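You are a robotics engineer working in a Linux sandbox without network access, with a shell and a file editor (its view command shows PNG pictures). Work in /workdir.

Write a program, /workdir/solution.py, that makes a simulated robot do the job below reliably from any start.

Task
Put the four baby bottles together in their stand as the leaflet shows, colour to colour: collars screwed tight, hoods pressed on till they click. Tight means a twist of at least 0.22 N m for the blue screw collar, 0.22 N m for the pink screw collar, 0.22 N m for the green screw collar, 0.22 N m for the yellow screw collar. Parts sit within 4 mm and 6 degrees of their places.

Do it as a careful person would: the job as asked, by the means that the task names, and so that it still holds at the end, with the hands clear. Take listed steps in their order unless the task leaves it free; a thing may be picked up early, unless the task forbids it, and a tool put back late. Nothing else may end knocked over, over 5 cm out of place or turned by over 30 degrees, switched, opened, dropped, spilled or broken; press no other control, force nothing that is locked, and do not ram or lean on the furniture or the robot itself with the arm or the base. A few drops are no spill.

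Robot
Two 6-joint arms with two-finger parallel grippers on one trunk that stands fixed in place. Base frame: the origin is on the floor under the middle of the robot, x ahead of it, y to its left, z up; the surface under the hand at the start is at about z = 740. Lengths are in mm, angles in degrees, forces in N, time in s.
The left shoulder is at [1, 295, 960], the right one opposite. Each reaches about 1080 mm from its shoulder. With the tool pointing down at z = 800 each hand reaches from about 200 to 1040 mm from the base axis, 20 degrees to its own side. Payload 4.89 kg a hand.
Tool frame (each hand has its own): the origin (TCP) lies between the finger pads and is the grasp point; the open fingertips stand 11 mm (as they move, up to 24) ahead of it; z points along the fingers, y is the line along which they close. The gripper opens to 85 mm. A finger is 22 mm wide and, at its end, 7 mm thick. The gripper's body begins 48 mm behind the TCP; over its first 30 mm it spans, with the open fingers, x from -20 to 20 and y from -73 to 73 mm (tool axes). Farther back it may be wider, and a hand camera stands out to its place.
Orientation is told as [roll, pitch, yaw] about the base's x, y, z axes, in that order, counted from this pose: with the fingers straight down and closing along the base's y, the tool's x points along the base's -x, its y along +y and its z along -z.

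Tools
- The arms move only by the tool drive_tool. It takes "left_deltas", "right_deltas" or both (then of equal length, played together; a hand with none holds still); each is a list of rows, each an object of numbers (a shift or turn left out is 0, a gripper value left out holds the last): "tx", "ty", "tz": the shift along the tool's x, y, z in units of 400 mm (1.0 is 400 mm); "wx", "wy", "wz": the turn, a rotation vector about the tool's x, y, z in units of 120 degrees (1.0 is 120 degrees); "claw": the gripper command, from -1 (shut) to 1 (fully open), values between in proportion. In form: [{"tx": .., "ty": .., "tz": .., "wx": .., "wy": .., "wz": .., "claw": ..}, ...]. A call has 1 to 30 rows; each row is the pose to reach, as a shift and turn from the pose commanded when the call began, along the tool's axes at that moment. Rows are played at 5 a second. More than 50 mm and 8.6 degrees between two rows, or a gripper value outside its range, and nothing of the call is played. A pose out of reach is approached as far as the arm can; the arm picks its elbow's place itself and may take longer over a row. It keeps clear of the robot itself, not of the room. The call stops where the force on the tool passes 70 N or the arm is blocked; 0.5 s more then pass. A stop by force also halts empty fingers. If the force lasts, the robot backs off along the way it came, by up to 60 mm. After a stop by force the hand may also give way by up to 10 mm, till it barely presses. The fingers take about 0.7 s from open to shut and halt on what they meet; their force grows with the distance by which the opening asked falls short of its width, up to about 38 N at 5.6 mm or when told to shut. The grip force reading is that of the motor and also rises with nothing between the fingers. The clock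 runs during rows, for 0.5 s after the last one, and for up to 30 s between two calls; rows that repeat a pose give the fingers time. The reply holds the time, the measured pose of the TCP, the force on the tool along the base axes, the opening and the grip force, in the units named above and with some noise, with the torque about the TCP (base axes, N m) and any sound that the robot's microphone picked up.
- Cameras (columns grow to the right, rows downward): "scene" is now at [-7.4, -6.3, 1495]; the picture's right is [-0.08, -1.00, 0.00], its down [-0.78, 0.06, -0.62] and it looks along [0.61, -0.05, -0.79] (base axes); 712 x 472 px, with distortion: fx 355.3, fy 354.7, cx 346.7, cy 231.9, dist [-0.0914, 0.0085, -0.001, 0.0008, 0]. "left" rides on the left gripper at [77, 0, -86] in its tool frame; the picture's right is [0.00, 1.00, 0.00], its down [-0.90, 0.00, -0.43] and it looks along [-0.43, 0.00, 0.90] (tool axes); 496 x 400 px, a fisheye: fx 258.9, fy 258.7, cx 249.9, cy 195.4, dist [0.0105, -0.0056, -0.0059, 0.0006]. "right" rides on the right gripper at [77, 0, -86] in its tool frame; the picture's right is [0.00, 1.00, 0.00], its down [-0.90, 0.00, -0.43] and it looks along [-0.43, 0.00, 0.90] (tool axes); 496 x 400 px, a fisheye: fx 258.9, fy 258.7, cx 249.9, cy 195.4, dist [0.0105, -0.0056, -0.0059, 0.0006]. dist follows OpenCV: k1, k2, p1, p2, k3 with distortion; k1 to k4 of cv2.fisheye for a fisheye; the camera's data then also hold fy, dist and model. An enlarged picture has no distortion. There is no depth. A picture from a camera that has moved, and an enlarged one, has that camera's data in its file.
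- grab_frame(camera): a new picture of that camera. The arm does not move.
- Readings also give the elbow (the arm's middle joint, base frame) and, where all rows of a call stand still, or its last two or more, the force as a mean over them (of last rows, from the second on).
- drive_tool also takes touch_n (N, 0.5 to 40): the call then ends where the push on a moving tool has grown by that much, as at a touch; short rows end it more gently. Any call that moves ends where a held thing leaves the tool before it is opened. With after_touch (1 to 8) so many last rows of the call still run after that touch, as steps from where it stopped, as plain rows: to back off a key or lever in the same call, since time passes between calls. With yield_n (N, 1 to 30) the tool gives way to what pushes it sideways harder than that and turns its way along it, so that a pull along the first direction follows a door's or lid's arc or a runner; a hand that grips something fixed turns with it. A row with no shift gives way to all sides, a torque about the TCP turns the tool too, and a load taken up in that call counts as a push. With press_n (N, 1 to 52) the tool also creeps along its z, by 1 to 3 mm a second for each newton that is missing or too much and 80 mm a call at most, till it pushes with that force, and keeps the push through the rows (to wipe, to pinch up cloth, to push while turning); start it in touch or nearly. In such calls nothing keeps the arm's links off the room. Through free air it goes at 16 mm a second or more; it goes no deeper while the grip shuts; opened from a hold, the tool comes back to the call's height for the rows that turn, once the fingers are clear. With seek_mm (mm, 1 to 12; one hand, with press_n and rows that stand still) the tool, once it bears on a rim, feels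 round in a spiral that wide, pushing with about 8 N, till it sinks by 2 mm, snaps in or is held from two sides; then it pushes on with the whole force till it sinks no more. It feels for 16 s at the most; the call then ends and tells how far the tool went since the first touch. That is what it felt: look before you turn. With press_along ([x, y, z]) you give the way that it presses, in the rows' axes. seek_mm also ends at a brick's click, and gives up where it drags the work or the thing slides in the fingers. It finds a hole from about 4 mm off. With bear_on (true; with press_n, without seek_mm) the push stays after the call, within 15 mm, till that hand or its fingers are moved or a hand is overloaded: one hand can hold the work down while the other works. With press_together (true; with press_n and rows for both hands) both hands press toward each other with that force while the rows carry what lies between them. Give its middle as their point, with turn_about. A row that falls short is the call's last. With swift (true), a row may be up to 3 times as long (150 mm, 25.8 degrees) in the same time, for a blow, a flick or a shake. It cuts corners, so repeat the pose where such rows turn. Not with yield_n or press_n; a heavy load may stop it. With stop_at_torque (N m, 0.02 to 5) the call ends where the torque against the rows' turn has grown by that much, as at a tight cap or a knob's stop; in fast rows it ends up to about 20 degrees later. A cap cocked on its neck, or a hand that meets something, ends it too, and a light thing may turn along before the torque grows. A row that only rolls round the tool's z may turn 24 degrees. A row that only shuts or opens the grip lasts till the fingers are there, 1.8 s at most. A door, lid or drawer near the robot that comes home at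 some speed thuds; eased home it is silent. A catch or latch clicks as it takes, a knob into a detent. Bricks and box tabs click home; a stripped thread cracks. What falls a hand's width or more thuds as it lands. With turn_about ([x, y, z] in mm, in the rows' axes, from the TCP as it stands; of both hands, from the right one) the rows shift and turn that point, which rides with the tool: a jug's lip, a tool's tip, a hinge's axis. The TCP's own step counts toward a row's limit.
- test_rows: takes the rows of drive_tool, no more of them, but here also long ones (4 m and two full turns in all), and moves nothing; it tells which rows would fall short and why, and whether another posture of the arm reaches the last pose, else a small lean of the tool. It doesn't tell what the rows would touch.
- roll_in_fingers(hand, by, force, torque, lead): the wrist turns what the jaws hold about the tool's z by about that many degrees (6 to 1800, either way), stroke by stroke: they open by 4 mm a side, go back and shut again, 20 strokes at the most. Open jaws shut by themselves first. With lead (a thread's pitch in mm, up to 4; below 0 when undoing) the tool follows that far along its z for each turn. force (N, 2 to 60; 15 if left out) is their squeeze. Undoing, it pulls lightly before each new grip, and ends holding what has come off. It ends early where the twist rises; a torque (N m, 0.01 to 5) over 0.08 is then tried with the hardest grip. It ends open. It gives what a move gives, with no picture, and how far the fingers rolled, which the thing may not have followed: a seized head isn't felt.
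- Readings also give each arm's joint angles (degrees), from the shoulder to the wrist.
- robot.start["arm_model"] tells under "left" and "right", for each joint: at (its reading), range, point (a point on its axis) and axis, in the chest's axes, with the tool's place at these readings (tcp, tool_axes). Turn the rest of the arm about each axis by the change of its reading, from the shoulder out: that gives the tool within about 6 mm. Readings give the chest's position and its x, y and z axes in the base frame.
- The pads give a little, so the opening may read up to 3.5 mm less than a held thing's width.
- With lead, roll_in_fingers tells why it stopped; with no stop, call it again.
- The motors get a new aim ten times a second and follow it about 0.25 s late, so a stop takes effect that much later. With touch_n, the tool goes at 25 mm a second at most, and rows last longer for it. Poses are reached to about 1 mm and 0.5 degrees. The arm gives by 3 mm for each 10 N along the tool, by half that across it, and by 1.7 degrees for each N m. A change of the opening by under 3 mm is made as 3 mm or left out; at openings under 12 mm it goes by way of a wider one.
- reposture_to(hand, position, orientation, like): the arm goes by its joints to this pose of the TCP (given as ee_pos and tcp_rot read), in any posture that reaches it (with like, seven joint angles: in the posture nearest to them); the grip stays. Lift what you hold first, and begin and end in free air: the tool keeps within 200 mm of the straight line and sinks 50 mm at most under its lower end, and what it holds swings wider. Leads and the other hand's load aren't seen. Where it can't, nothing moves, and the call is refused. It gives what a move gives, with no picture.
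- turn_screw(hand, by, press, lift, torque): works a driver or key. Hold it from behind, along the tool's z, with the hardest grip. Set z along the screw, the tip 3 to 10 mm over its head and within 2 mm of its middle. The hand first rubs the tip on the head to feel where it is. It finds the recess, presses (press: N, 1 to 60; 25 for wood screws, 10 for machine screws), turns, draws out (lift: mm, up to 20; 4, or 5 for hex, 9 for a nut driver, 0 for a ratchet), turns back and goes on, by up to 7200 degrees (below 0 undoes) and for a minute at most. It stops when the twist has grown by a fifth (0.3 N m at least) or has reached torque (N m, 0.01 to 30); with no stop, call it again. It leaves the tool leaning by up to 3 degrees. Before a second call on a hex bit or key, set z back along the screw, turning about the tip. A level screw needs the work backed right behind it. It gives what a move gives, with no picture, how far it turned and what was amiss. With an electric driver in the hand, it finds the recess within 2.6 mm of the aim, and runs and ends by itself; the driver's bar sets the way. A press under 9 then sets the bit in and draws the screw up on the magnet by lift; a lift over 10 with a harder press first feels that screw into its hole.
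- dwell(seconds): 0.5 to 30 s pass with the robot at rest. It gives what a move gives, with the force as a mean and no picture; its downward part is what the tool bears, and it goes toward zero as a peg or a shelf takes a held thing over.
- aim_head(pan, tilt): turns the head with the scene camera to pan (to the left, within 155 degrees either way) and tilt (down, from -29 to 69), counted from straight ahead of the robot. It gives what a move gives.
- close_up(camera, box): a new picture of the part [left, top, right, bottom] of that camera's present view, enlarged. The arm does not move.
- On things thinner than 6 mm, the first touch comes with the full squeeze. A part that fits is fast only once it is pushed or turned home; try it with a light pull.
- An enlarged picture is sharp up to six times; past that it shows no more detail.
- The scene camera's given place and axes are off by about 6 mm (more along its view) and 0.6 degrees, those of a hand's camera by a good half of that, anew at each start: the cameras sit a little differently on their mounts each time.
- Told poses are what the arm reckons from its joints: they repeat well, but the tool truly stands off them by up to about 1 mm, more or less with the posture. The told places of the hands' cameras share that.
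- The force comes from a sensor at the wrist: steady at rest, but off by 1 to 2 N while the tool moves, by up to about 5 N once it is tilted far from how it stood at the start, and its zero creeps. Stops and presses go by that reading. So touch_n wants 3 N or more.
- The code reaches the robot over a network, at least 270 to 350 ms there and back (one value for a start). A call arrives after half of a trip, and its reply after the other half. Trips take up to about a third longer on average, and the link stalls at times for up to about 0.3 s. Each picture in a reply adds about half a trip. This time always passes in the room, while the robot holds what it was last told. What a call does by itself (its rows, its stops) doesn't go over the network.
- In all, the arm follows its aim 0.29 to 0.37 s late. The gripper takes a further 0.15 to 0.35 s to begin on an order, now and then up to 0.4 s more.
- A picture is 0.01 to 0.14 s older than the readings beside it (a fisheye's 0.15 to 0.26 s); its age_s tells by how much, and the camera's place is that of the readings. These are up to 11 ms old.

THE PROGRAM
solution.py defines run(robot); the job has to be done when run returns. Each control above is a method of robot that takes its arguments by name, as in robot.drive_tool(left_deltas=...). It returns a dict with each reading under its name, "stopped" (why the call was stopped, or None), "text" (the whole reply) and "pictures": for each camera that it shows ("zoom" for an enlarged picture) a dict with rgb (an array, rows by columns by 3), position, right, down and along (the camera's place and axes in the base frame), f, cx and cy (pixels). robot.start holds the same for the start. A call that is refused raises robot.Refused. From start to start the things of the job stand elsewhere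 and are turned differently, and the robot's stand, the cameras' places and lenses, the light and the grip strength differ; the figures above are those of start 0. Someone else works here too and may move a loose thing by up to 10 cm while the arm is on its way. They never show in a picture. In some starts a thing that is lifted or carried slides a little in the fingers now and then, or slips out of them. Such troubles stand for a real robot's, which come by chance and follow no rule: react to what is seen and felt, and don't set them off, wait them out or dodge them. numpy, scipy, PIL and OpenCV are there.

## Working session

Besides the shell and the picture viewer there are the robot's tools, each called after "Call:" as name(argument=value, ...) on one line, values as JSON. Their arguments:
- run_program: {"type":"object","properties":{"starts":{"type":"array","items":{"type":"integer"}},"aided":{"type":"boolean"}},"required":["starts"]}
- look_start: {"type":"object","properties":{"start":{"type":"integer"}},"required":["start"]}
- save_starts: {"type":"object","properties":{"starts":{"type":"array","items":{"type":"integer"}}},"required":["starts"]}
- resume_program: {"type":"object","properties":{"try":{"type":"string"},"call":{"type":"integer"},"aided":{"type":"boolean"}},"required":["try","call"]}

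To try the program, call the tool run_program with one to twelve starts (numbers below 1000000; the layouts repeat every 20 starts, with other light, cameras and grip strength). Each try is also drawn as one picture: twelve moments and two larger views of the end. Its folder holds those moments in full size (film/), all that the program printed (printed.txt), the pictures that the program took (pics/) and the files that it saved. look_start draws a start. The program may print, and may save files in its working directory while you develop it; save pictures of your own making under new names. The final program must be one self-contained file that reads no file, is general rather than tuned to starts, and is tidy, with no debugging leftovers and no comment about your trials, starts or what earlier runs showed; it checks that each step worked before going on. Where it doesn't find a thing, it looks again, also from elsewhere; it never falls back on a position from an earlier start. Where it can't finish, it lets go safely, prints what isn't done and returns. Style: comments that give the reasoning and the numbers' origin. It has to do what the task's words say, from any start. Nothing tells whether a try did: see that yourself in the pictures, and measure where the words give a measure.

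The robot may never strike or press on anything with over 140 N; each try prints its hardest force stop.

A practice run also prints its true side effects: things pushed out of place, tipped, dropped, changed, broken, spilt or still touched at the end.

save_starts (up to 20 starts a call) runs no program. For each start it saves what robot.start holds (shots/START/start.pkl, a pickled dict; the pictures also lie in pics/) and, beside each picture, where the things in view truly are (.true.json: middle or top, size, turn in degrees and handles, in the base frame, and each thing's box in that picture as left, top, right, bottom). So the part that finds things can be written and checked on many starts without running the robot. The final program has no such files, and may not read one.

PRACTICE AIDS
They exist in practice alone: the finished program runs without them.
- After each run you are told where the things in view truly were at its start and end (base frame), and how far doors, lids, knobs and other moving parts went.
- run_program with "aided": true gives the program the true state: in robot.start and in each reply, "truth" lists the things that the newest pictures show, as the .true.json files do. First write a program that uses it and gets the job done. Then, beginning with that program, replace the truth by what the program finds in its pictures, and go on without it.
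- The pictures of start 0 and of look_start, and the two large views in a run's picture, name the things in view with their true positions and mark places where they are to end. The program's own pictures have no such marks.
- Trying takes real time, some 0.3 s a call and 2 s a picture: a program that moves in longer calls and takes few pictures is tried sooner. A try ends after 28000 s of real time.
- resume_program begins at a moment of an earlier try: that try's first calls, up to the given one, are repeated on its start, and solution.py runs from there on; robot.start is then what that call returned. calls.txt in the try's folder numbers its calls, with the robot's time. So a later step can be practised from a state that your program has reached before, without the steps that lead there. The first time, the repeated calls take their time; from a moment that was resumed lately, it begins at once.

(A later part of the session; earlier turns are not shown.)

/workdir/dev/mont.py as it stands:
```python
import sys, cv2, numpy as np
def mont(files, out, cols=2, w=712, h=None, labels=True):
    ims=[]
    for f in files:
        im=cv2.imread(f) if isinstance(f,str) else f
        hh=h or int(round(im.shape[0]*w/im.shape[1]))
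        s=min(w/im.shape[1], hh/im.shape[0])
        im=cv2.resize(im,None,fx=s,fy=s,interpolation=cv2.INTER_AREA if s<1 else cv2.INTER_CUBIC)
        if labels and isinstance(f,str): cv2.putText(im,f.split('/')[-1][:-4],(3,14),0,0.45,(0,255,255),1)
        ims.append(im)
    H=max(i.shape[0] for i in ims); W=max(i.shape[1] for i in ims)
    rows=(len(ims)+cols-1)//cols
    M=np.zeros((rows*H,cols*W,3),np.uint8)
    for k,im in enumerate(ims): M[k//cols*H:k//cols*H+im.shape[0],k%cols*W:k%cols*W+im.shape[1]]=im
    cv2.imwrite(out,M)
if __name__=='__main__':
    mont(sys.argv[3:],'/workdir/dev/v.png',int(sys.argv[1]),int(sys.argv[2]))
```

```bash
cd /workdir && sed -n 331,600p dev/src/g_job.py; cat dev/hook.py
```

```text
            there = support > max(SEEN, bare - 0.1 * (below.kind == "ring"))
            if there or bare > SEEN + 0.1:
                break
        del self.doubted[colour]
        if not there:
            if bare < SEEN and len(stack) > 1 and colour not in self.tight:
                self.doubted[colour] = stack.pop()
            return False
        # The task allows 4 mm and 6 degrees; a part that has caught on a rim is off by more.
        off = part.at(GRASPS[goal.kind].height) - goal.at(GRASPS[goal.kind].height)
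        if part.tilt > 7 or np.linalg.norm(off / [3.5, 3.5, 4.5]) > 1:
            print(f"The {goal} sits askew.")
            self.askew.add(colour)
            stack.append(part)
        else:
            stack.append(replace(goal, pos=np.r_[part.centre[:2], goal.pos[2]]))
        return True

    def carry(self, hop):
        if hop.final:
            self.insert(hop)
        else:
            self.lay_down(hop.hand, hop)

    def advance(self, kind):
        """Carry one part of this kind to its seat, or one hop nearer, or a neighbour out of its way."""
        planner, colours = self.planner, self.lacking(kind)
        if not self.free_parts(kind):
            self.search(kind)
        parts = self.free_parts(kind)
        # A lying bottle goes in with a tilted hand, best while the other rings are empty.
        lying = [part for part in parts if kind == "bottle" and part.tilt > 45]
        if hop := planner.route(lying, colours) or planner.route(parts, colours):
            return self.carry(self.pick(self.find(hop), lambda part: planner.route([part], [hop.colour])))
        nearness = {other: min(np.linalg.norm(other.centre - part.centre) for part in parts if part is not other)
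                    for other in self.bench.loose if parts != [other]}
        for other in sorted(nearness, key=nearness.get):
            if nearness[other] < 150 and (hop := planner.move_away(other)):
                return self.carry(self.pick(self.find(hop), planner.move_away))
        # Seen from afar, it may only seem to be out of reach.
        hand = min(HANDS, key=lambda hand: np.linalg.norm(BASE[hand] - parts[0].centre))
        self.find(Hop(0, parts[0], parts[0], hand, 0, DOWN, DOWN, colours[0], False))
        if not planner.route(self.free_parts(kind), colours):
            raise Mishap(f"there is no way to take the {parts[0]}")
        return None

    def reseat(self, colour):
        """Lift the top part off this stack and set it on anew."""
        self.askew.remove(colour)
        part = self.doubted[colour] = self.bench.stacks[colour].pop()
        self.bench.loose.append(part)
        hop = self.pick(part, lambda part: self.planner.route([part], [colour]))
        del self.doubted[colour]
        self.carry(hop)

    # ------------------------------------------------------------------------ screwing and pressing

    def screw(self, colour):
        """One hand holds the bottle, which would spin in its ring; the other turns the collar."""
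        rig, stack, grasp = self.rig, self.bench.stacks[colour], GRASPS["collar"]
        upright = max(HANDS, key=lambda hand: -rig.pose(hand).rot[2, 2] - rig.pose(hand).pos[2] / 5000)
        plan = self.planner.clamp(colour, upright)
        if plan is None:
            return self.make_room(colour)
        hand, rot, clamp = plan
        holder, held = other_hand(hand), in_hand(stack[-1], 0)
        if hand != upright:
            rig.park(hand, holder)
        self.planner.trying = hand, Pose(stack[-1].centre, rot)
        rig.travel(hand, pose_for(held, stack[-1], rot).backed(60), grasp.opening)
        self.check_top(colour, self.close_view(hand, stack[-1]))
        self.planner.trying = holder, clamp
        rig.travel(holder, clamp.backed(90), GRASPS["bottle"].opening)
        # From the side, the holder's camera sees well how high the collar is, and how far to the left.
        _, before = measure(stack[-1], [self.close_view(holder, stack[-1])], (1.5, 1.5, 3), 2, 7)
        clamp = clamp.shifted(clamp.rot[:, 1] * ((before.centre - clamp.pos) @ clamp.rot[:, 1]))
        if rig.feel(holder, clamp, 5) > 3:
            raise Mishap(f"the hand met something on the way to the {colour} bottle")
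        rig.grip(holder, SHUT)
        if abs(rig.gap(holder) - GRASPS["bottle"].width) > 3:
            raise Mishap(f"the fingers did not get the {colour} bottle")
        self.check_top(colour, self.close_view(hand, stack[-1]))
        pose = pose_for(held, stack[-1], rot)
        rig.slide(hand, pose.backed(40))
        if rig.feel(hand, pose, 5) > 3:
            raise Mishap(f"the fingers met something on the way to the {colour} collar")
        twist = 0.0
        if colour in self.cocked:
            rig.call("roll_in_fingers", hand=hand, by=-800, force=40, lead=-THREAD)
        for _ in range(0 if colour in self.cocked else 3):
            rig.call("roll_in_fingers", hand=hand, by=760, force=30, torque=0.26, lead=THREAD)
            if (twist := self.pull_tight(hand)) >= TWIST:
                break
        rig.grip(hand, grasp.opening)
        rig.grip(holder, GRASPS["bottle"].opening)
        rig.slide(hand, rig.pose(hand).backed(65))
        rig.slide(holder, rig.pose(holder).backed(90))
        home = replace(before, pos=np.r_[before.pos[:2], stack[0].pos[2] + SEAT["collar"] - 2 * THREAD], axis=UP)
        _, collar = measure(home, [self.close_view(holder, home)], (1.5, 1.5, 3), 4, 8)
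        down = collar.pos[2] < home.pos[2] + 2.5 and collar.tilt < 4.5
        stack[-1] = replace(stack[-1], pos=np.r_[stack[-1].centre[:2], (home if down else collar).pos[2]], axis=UP)
        if colour in self.cocked:
            self.cocked.remove(colour)
            self.askew.add(colour)
        elif down and twist >= TWIST:
            print(f"The {colour} collar is tight at {twist:.2f} N m.")
            self.tight.add(colour)
        else:
            self.cocked.add(colour)
            raise Mishap(f"the {colour} collar is not down and tight")
        return None

    def make_room(self, colour):
        """Move away the loose part that lies nearest to where a hand comes in to hold this bottle."""
        front = self.bench.stacks[colour][0].pos - 70 * AHEAD
        for part in sorted(self.bench.loose, key=lambda part: np.linalg.norm(part.centre - front)):
            if hop := self.planner.move_away(part):
                return self.carry(self.pick(self.find(hop), self.planner.move_away))
        raise Mishap(f"there is no room to hold the {colour} bottle")

    def pull_tight(self, hand):
        """Turn on in small steps, reading the twist at rest after each. Returns the last one."""
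        rig = self.rig
        rig.grip(hand, GRASPS["collar"].opening - 4)
        if abs(roll := Posture(hand, stacked([rig.pose(hand)])).roll[0]) > 100:
            rig.slide(hand, Pose(rig.pose(hand).pos, rig.pose(hand).rot @ turn((np.sign(roll) * 100 - roll) * UP)))

        def torque():
            return np.mean([rig.call("dwell", seconds=0.5)[f"{hand}_wrist_torque"][2] for _ in range(2)])

        zero, twist, step = torque(), 0.0, 2.0
        rig.grip(hand, SHUT)
        for _ in range(10):
            rig.call("drive_tool", **{f"{hand}_deltas": [{"wz": step * share / 120} for share in (0.5, 1)]})
            twist = torque() - zero
            if twist >= TWIST:
                break
            # The twist grows by 0.025 N m a degree once the collar bears on the teat.
            step = np.clip((TWIST - twist) / 0.025, 1.5, 5)
        return twist

    def press(self, colour):
        """Push the hood home with the shut fingertips, and listen for its click."""
        rig, stack = self.rig, self.bench.stacks[colour]
        hood = stack[-1]
        ways = self.planner.holds(hood, (0,))
        if not ways:
            raise Mishap(f"no hand gets over the {hood}")
        hand, _ = min(ways, key=lambda way: np.linalg.norm(rig.pose(way[0]).pos - hood.pos))
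        rot = swing(rig.pose(hand).rot[:, 2], -UP) @ rig.pose(hand).rot
        if Posture(hand, stacked([Pose(hood.at(90), rot)])).spare[0] < 3:
            rot = ways[hand, 0][1]
        top = Pose(hood.at(hood.shape.height + fingertip(SHUT)), rot)
        rig.park(other_hand(hand))
        rig.travel(hand, top.backed(14))
        self.check_top(colour, self.close_view(hand, hood))
        top.pos[:2] = stack[-1].centre[:2]
        rig.grip(hand, SHUT)
        snaps = rig.snaps
        rig.feel(hand, top.backed(-2), 4)
        for force in (26, 34, 44):  # a push fit takes 24 N at the most
            if rig.snaps == snaps:
                rig.call("drive_tool", **{f"{hand}_deltas": [{}] * 4}, press_n=force)
        self.pressed[colour] += 1
        if rig.snaps > snaps:
            self.clicked.add(colour)
        rig.slide(hand, top.backed(35))
        if colour not in self.clicked:
            self.doubted[colour] = stack.pop()
            raise Mishap(f"the {hood} did not click")

    # ------------------------------------------------------------------------ the whole

    def withdraw(self):
        """Get both hands out of wherever they are, keeping hold only of what they carry."""
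        rig = self.rig
        rig.call("dwell", seconds=1.5)  # whatever fell comes to rest
        for hand in sorted(HANDS, key=lambda hand: rig.pose(hand).rot[2, 2]):
            if not rig.is_holding(hand):
                rig.held[hand] = None
            elif rig.held[hand] is None:
                rig.grip(hand, min(rig.gap(hand) + 12, WIDE))
            pose = rig.pose(hand)
            if np.linalg.norm(pose.pos - PARK[hand].pos) > 10 and pose.pos[2] < CLUTTER + 70:
                rig.drive(hand, line(pose, pose.shifted(40 * UP) if rig.held[hand] else pose.backed(60), 20))

    def recover(self):
        """After a mishap: look at everything afresh, and put down what is still held."""
        rig, bench = self.rig, self.bench
        self.withdraw()
        rig.park(*HANDS)
        plate = bench.plate
        bench.find_stand(rig.picture("scene", around(plate.place(0, 0, TABLE_Z + 30), 330)))
        if np.linalg.norm(bench.plate.corners(0) - plate.corners(0), axis=1).max() < 15:
            bench.set_stand(plate)  # it has not moved, and was known better
        bench.loose = [part for part in bench.loose if not any(
            part.is_near(self.planner.seat(doubted, colour)) for colour, doubted in self.doubted.items())]
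        for hand in HANDS:
            if held := rig.held[hand]:
                self.doubted = {colour: part for colour, part in self.doubted.items() if part.kind != held.kind}
                self.survey()
                self.lay_down(hand)
        while self.doubted:
            colour = min(self.doubted)
            self.inspect(colour, min(HANDS, key=lambda hand: np.linalg.norm(BASE[hand] - bench.stacks[colour][0].pos)))
        self.survey()

    def lacking(self, kind):
        return [colour for colour in COLOURS if kind not in [part.kind for part in self.bench.stacks.get(colour, ())]]

    def next_action(self):
        """What is to be done next, as (method, its argument); None at the end."""
        for colour in self.askew:
            return self.reseat, colour
        for kind in STEPS:
            for colour in COLOURS if kind == "hood" else ():
                if colour not in self.tight:
                    return self.screw, colour
                if colour not in (*self.lacking("hood"), *self.clicked) and self.pressed[colour] < 3:
                    return self.press, colour
            if self.lacking(kind):
                return self.advance, kind
        return None

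    def assemble(self):
        self.prepare()
        mishaps, step, upset = 0, None, False
        for _ in range(ACTIONS):
            try:
                if upset:
                    self.recover()
                    upset = False
                if (action := self.next_action()) is None:
                    return self.rig.park(*HANDS)
                method, argument = action
                if argument in STEPS and argument != step:
                    step = argument
                    print(f"{self.rig.reading['t']:.0f} s: the {step}s")
                    self.survey()
                method(argument)
                mishaps = 0
            except (Mishap, self.rig.robot.Refused) as mishap:
                print(f"{self.rig.reading['t']:.0f} s: {mishap}")
                self.planner.avoid_last()
                mishaps, upset = mishaps + 1, True
                if mishaps > PATIENCE:
                    raise NotDone(str(mishap)) from mishap
        raise NotDone("too much has had to be done over")

    def undone(self):
        missing = [f"{colour} {kind} not in place" for kind in STEPS for colour in self.lacking(kind)]
        missing += [f"{colour} collar not tight" for colour in COLOURS if colour not in self.tight]
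        return missing + [f"{colour} hood not clicked" for colour in COLOURS if colour not in self.clicked]


def run(robot):
    job = Job(robot)
    try:
        job.assemble()
    except (NotDone, Mishap, robot.Refused) as reason:
        print(f"Stopping: {reason}")
        try:
            job.withdraw()
            for hand in HANDS:
                if job.rig.held[hand] is not None:
                    job.lay_down(hand)
            job.rig.park(*HANDS)
        except (NotDone, Mishap, robot.Refused) as further:
            print(f"Could not clear the hands: {further}")
    print("Not done: " + "; ".join(job.undone()) if job.undone() else "All four bottles are assembled.")


# ===== development hook (not part of the final program) =====
import os, time as _time, traceback as _tb, pickle as _pk
np.set_printoptions(precision=1, suppress=True, linewidth=200)
_S = {'n': 0, 'job': None, 'truth': None}
_logf = open('log.txt', 'w')
def _log(*a):
    j = _S['job']; print('%.0f' % (j.rig.reading['t'] if j else 0), *a, file=_logf, flush=True)
def _d(p): return '%s %s t%.1f' % (p, p.centre.round(1), p.tilt)
def _err(p):
    best = None
    for t in _S['truth'] or []:
        n = t['name']; k = 'hood' if 'hood' in n else 'collar' if 'collar' in n else 'vent' if 'vent' in n else 'teat' if 'teat' in n else 'bottle' if 'baby' in n else None
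        d = p.centre - t['centre']
        if k == p.kind and np.linalg.norm(d) < 40 and (best is None or np.linalg.norm(d) < best[0]): best = np.linalg.norm(d), 'ERR %s tt%s' % (d.round(1), t['tilt'])
    return best[1] if best else ''
_measure = measure
def measure(prior, views, *a, **k):
    s, p = _measure(prior, views, *a, **k); v = views[-1]
    who = _tb.extract_stack()[-2].name
    v.drawn = getattr(v, 'drawn', []) + [(who, s, prior, p, a)]
    if who != 'sight_rings': _log('   m', v.n, who, _d(p), 'd', (p.centre - prior.centre).round(1), 's%.2f' % s, _err(p))
    return s, p
_picture = Rig.picture
def _flush():
    v = _S.get('view')
    if v is not None:
        b = _S['job'].bench
        _pk.dump(dict(jpg=cv2.imencode('.png', v.rgb0[..., ::-1])[1], pic=v.pic, cast=v.camera.cast, error=v.camera.error, mount=v.mount, name=v.name, hidden=cv2.imencode('.png', v.hidden0)[1],
                      drawn=[(w, s, vars(a), vars(p), g) for w, s, a, p, g in getattr(v, 'drawn', [])], truth=v.truth, bench=v.bench,
                      after=[vars(p) for p in b.loose]), open('v%03d.pk' % v.n, 'wb'))
def _bench(b):
    f = lambda q: None if q is None else (q.centre, q.heading, q.half)
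    return dict(table=f(b.table), mat=f(b.mat), leaflet=f(b.leaflet), plate=f(b.plate), loose=[dict(vars(p)) for p in b.loose], stacks={c: [dict(vars(p)) for p in s] for c, s in b.stacks.items()})
class _Spy:
    def __init__(s, r): s.r = r
    def __getattr__(s, n):
        a = getattr(s.r, n)
        if n in ('start', 'Refused'): return a
        def f(**k):
            r = a(**k); _S['calls'] = _S.get('calls', 0) + 1
            if n == 'grab_frame': pass
            elif n == 'close_up': _S['pic'] = r['pictures']['zoom']; _S['truth'] = r.get('truth')
            else:
                extra = [l for l in r['text'].split('\n') if l and not l.startswith(('left_', 'right_', 'chest', 'head', 't:', 'stops so', 'stopped in')) and 'joints allow' not in l]
                if r['stopped'] or extra: _log('  !', _S['calls'], n, (r['stopped'] or '')[:75], [e[:140] for e in extra if not e.startswith('stopped')])
            return r
        return f
def _pic(self, name, points=None):
    _flush(); v = _picture(self, name, points); _S['n'] += 1; v.n = _S['n']; v.name = name; v.rgb0 = _S['pic']['rgb']; v.hidden0 = v.hidden.copy()
    v.pic = {k: x for k, x in _S['pic'].items() if k != 'rgb'}; v.truth = _S['truth']; v.bench = _bench(self.bench); _S['view'] = v
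    return v
Rig.picture = _pic
def _wrap(cls, name, show):
    f = getattr(cls, name)
    def g(self, *a, **k):
        t = _time.process_time(); r = f(self, *a, **k); m = show(self, a, r)
        if m: _log(name, m, '(%.1fs)' % (_time.process_time() - t) if _time.process_time() - t > 1.5 else '')
        return r
    setattr(cls, name, g)
_wrap(Planner, 'route', lambda s, a, h: 'none' if not h else '%s %s slant %d cost %.0f -> %s %s #%d' % (_d(h.part), h.hand, h.slant, h.cost, h.colour, 'seat' if h.final else _d(h.goal), _S['calls']))
_wrap(Planner, 'clamp', lambda s, a, r: 'none' if not r else '%s %s %s %s #%d' % (a[0], r[0], r[2].pos, r[2].rot[:, 2].round(2), _S['calls']))
_wrap(Rig, 'feel', lambda s, a, r: '%s short %.1f off %s F %s' % (a[0], r, (s.pose(a[0]).pos - a[1].pos).round(1), s.reading[a[0] + '_contact_force']))
_wrap(Rig, 'grip', lambda s, a, r: a[1] < 42 and '%s gap %.1f f %.0f F %s' % (a[0], s.gap(a[0]), s.reading[a[0] + '_grip_force'], s.reading[a[0] + '_contact_force']))
_wrap(Bench, 'update', lambda s, a, r: 'v%d n=%d ' % (a[0].n, len(s.loose)) + str({str(k): v for k, v in Counter(str(p) + ('*' if p.tilt > 45 else '') for p in s.loose).items() if '*' in k or v != (4 if k in ('vent', 'teat') else 1)}))
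_wrap(Job, 'calibrate', lambda s, a, r: '%d %s stand %s %.1f' % (len(a[0]), [c.error.round(2) for c in s.rig.cameras.values()], s.bench.plate.centre, s.bench.plate.heading))
_wrap(Job, 'pull_tight', lambda s, a, r: '%.2f z %.1f' % (r, s.rig.pose(a[0]).pos[2]))
_print = print
def print(*a, **k):
    if 'file' not in k: _log('>>>', *a, '#%d' % _S.get('calls', 0))
    _print(*a, **k)
_init = Job.__init__
def _jinit(self, robot): _init(self, robot); _S['job'] = self
Job.__init__ = _jinit
_run = run
def run(robot):
    try: _run(_Spy(robot))
    except Exception: _log(_tb.format_exc()); raise
    finally: _flush()
PATIENCE = 3
ACTIONS = 48

# ---- fault injection: the hand lets go on the way
INJECT = dict(bottle=0.05, vent=0.09, teat=0.09, collar=0.09, hood=0.07)
_follow = Rig.follow
def _fol(self, hand, path, gap=None):
    if 'rng' not in _S: _S['rng'] = np.random.default_rng(int(self.robot.start['pictures']['scene']['rgb'][::7, ::7].astype(int).sum()))
    h = self.held[hand]; rng = _S['rng']
    if h is not None and rng.random() < INJECT.get(h.kind, 0) and _S.setdefault('dropped', []).count(h.kind) < 2:
        _S['dropped'].append(h.kind); n = int(rng.integers(1, len(path.pos) + 1)); _follow(self, hand, path[:n], gap)
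        _log('>>> INJECT drop', _d(self.pose(hand).to_base(h)), '#%d' % _S['calls'])
        a = self.asked[hand]; self.grip(hand, self.gap(hand) + 14); self.grip(hand, a)
        raise Mishap('injected: the held thing left the tool')
    return _follow(self, hand, path, gap)
if INJECT: Rig.follow = _fol; PATIENCE = 5; ACTIONS = 70
```

```bash
cd /workdir && cat dev/ed.py dev/vlib.py dev/t21.py dev/st.py; ls runs | tail -20
```

```text
def sub(p,*pairs):
    p='/workdir/dev/'+(p if '/' in p or p=='hook.py' else 'src/'+p); s=open(p).read()
    for a,b in pairs:
        assert s.count(a)==1,(p,a,s.count(a)); s=s.replace(a,b)
    open(p,'w').write(s)
import pickle,glob,sys,time
src=''.join(open(f).read() for f in sorted(glob.glob('/workdir/dev/src/[a-y]_*.py')))
exec(compile(src,'src','exec'))
sys.path.insert(0,'/workdir/dev')
from mont import mont
np.set_printoptions(precision=2,suppress=True,linewidth=200)
def load(path):
    P=pickle.load(open(path,'rb')); cams={c:Camera() for c in('scene','left','right')}
    V=[View(p,cams[p['cam']]) for p in P]
    for v,p in zip(V,P): v.p=p; v.tag=p['tag']
    V=[v for v in V if 'dist' not in v.p]
    st=np.array([t for t in P[0]['truth'] if 'stand' in t['name']][0]['centre'])
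    for c,cam in cams.items():
        g=np.array([st+[dx,dy,-16] for dx in(-70,-110,-150) for dy in range(-300,300,10)]); s=[]
        for v in V:
            if v.camera is cam:
                u=v.pixel(g); ok=~v.is_hidden(u)&(v.sample(v.value,u)>35); s+=list(v.sample(v.chroma,u)[ok])
        if len(s)>3: cam.cast=np.median(s,0)-MAT_CHROMA
    for v in V: v.classify()
    return V
PAL=np.array([(70,90,120),(90,170,210),(255,255,255),(0,120,255),(0,255,255),(0,200,0),(255,100,0),(200,100,255),(0,0,0)],'u1')
def bgr(v): return np.clip(v.raw[...,::-1],0,255).astype('u1').copy()
def draw(v,parts,im=None,S=1,col=(0,0,255)):
    im=bgr(v) if im is None else im
    if S!=1: im=cv2.resize(im,None,fx=S,fy=S,interpolation=cv2.INTER_CUBIC)
    for p in parts:
        pts,_,_=edge_points(v,p); u=v.pixel(pts)
        for q,h in zip(u,v.is_hidden(u)): cv2.circle(im,tuple(int(round(k)) for k in np.clip((q+.5)*S-.5,-5,5000)),1 if S>1 or v.scale(p.centre)>2 else 0,(255,0,255) if h else col,-1)
    return im
def crop(v,part,im,S=1,pad=1.15,out=300):
    u=v.pixel(part.circles(part.shape.outline,16)); c=(u.min(0)+u.max(0))/2*S; k=(u.max(0)-u.min(0)).max()/2*pad*S
    return cv2.warpAffine(im,np.float32([[out/2/k,0,out/2-c[0]*out/2/k],[0,out/2/k,out/2-c[1]*out/2/k]]),(out,out),flags=cv2.INTER_AREA)
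def tpart(t):
    n=t['name']; kind='hood' if 'hood' in n else 'collar' if 'collar' in n else 'vent' if 'vent' in n else 'teat' if 'teat' in n else 'bottle' if 'baby' in n else 'stand'
    if kind=='stand': return None
    p=new_part(kind,n.split()[0]); return p.moved(np.array(t['centre'])-p.centre)
def pose_of(r,h): return Pose(np.array(r[h+'_ee_pos']),Rotation.from_euler('xyz',r[h+'_tcp_rot'],degrees=True).as_matrix()@DOWN)
def undist(p):
    K=np.array([[p['f'],0,p['cx']],[0,p.get('fy',p['f']),p['cy']],[0,0,1]]); N=K.copy(); N[1,1]=N[0,0]
    return dict(p,rgb=cv2.undistort(p['rgb'],K,np.array(p['dist']),None,N)),K,N
def hide_robot(v,poses,gaps={'left':85,'right':85}):
    for h in HANDS:
        c,r=body_balls(Posture(h,stacked([poses[h]])),gaps[h]); hide_balls(v,c[0],r+12)
def show_bench(v,b,S=1):
    im=bgr(v); im[v.hidden>0]//=2
    if S!=1: im=cv2.resize(im,None,fx=S,fy=S,interpolation=cv2.INTER_CUBIC)
    brd=b.leaflet.corners(740); brd[2:,2]+=260
    for c in (b.table.corners(740),b.mat.corners(747),brd,b.plate.corners(757)):
        cv2.polylines(im,[np.int32(np.clip(v.pixel(c)*S,-3000,3000))[[0,1,3,2]]],True,(0,255,0),1)
    for p in b.loose+b.seated:
        pts,_,o=edge_points(v,p); u=v.pixel(pts[o])*S
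        if len(u)>2 and np.abs(u).max()<3000:
            cv2.polylines(im,[cv2.convexHull(np.int32(u))],True,(0,0,255),1)
            if p.kind!='ring': cv2.putText(im,p.kind[0].upper()+('%d'%p.tilt if p.tilt>1 else ''),tuple(np.int32(u.max(0))),0,.4,(255,255,255),1)
    return im
def compare(b,T):
    out=[]
    for t in T:
        tp=tpart(t)
        if tp is None: out.append('stand %s'%(b.plate.centre-t['centre'][:2]).round()); continue
        c=[p for p in b.loose if p.kind==tp.kind and p.colour==tp.colour and np.linalg.norm(p.centre-tp.centre)<40]
        if not c: out.append('MISS %s %s'%(tp,tp.centre))
        elif abs(c[0].tilt-t['tilt'])>40: out.append('TILT %s %d/%d'%(tp,c[0].tilt,t['tilt']))
    from collections import Counter
    n=Counter(str(p) for p in b.loose); out.append(str(len(b.loose))+str({k:v for k,v in n.items() if v!=(4 if k in('vent','teat') else 1)}))
    return '; '.join(out)
def loadv(run,n):
    d=pickle.load(open(glob.glob(f'/workdir/runs/{run}/v%03d.pk'%n)[0],'rb')); cam=Camera(); cam.cast=d['cast']; cam.error=d['error']
    v=View(dict(d['pic'],rgb=cv2.imdecode(d['jpg'],1)[...,::-1]),cam,d['mount']); v.hidden=cv2.imdecode(d['hidden'],0); v.d=d; v.rgb=cv2.imdecode(d['jpg'],1)
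    v.drawn=[(w,s,Part(**a),Part(**p),g) for w,s,a,p,g in d['drawn']]; v.truth=d['truth']
    b=Bench(); B=d['bench']
    for k in ('table','mat','leaflet','plate'): setattr(b,k,B[k] and Patch(*B[k]))
    b.loose=[Part(**p) for p in B['loose']]; b.stacks={c:[Part(**p) for p in s] for c,s in B['stacks'].items()}; v.bench=b; v.after=[Part(**p) for p in d['after']]
    return v
def sheet(ims,cols,path='/workdir/dev/v.png'):
    h=max(i.shape[0] for i in ims); w=max(i.shape[1] for i in ims); rows=-(-len(ims)//cols); S=np.zeros((rows*h,cols*w,3),'u1')
    for k,i in enumerate(ims): S[k//cols*h:k//cols*h+i.shape[0],k%cols*w:k%cols*w+i.shape[1]]=i
    cv2.imwrite(path,S)
"""gauge alternatives on one view"""
exec(open('/workdir/dev/vlib.py').read())
cv2.setNumThreads(1)
for a in sys.argv[1:]:
    r,n=a.split(':'); v=loadv(r,int(n)); rough=[d for d in v.drawn if d[0] in('tried','inspect')][0][2]; b=v.bench
    T=[(t['centre'],t['tilt']) for t in v.truth if (q:=tpart(t)) is not None and q.kind==rough.kind and np.linalg.norm(q.centre-rough.centre)<50]; print(a,rough,T)
    for name,f in (('floor',lambda:candidates(v,rough.colour,[rough.kind],b.floor,np.zeros_like(v.hidden),1)),('tumbled',lambda:tumbled(v,rough,np.zeros_like(v.hidden),lambda p:np.linalg.norm(p-rough.centre)<40))):
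        t=time.time(); O=f(); t1=time.time(); G=shortlist(O,6); R=[measure(g,[v],(8,8,3 if name=='floor' else 8),6 if g.kind=='bottle' else 20,6) for g in G]
        print('  ',name,len(O),'%.1fs+%.1fs'%(t1-t,time.time()-t1),' | '.join('%d>%d z%.0f s%.2f'%(g.tilt,p.tilt,p.centre[2],s) for g,(s,p) in zip(G,R)))
"""st.py RUNGLOB... : statistics of logs"""
import sys,glob,re,numpy as np
from collections import defaultdict
D=defaultdict(list); F=defaultdict(list); G=defaultdict(list)
for g in sys.argv[1:]:
  for f in sorted(glob.glob(f'/workdir/runs/{g}/log.txt')):
    last=None; seen={}
    for l in open(f):
        m=re.match(r'\d+ +m (\d+) (\w+) (?:\w+ )?(bottle|vent|teat|collar|hood|ring) \[(.*?)\] t([\d.]+) d \[(.*?)\] s([\d.]+)(?: ERR \[(.*?)\] tt(\d+))?',l)
        if m:
            n,who,kind,c,t,d,s,e,tt=m.groups(); last=(who,kind); k=(n,who,kind)
            row=(float(s),float(t),np.linalg.norm(np.array(d.split(),float)[:2]),np.linalg.norm(np.array(e.split(),float)[:2]) if e else np.nan,float(e.split()[2]) if e else np.nan,f.split('/')[-2]+':'+n)
            if k not in seen or row[0]>seen[k][0]: seen[k]=row
        m=re.match(r'\d+ feel \w+ short ([-\d.]+)',l)
        if m and last: F[last].append(float(m[1]))
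        m=re.match(r'\d+ grip \w+ gap ([\d.]+) f (\d+)',l)
        if m and last and last[0]=='gauge': G[last[1]].append((float(m[1]),int(m[2])))
    for (n,who,kind),row in seen.items(): D[who,kind].append(row)
q=lambda a:'/'.join('%.2f'%x for x in np.nanpercentile(a,[0,50,100])) if np.isfinite(a).any() else '-'
for k in sorted(D):
    A=np.array([r[:5] for r in D[k]]); print('%-22s n%3d s %s (%s) tilt %s dxy %s err %s ez %s'%(' '.join(k),len(A),q(A[:,0]),D[k][A[:,0].argmin()][5],q(A[:,1]),q(A[:,2]),q(A[:,3]),q(A[:,4])))
for k in sorted(F): print('short',k,q(np.array(F[k])))
for k in G: A=np.array(G[k]); print('grip',k,q(A[:,0]),q(A[:,1]))
014_start27
014_start32
014_start34
014_start44
015_start100
015_start101
015_start102
015_start103
015_start105
015_start106
015_start108
015_start109
015_start110
015_start111
015_start113
015_start115
016_start116
016_start117
016_start118
016_start119
```

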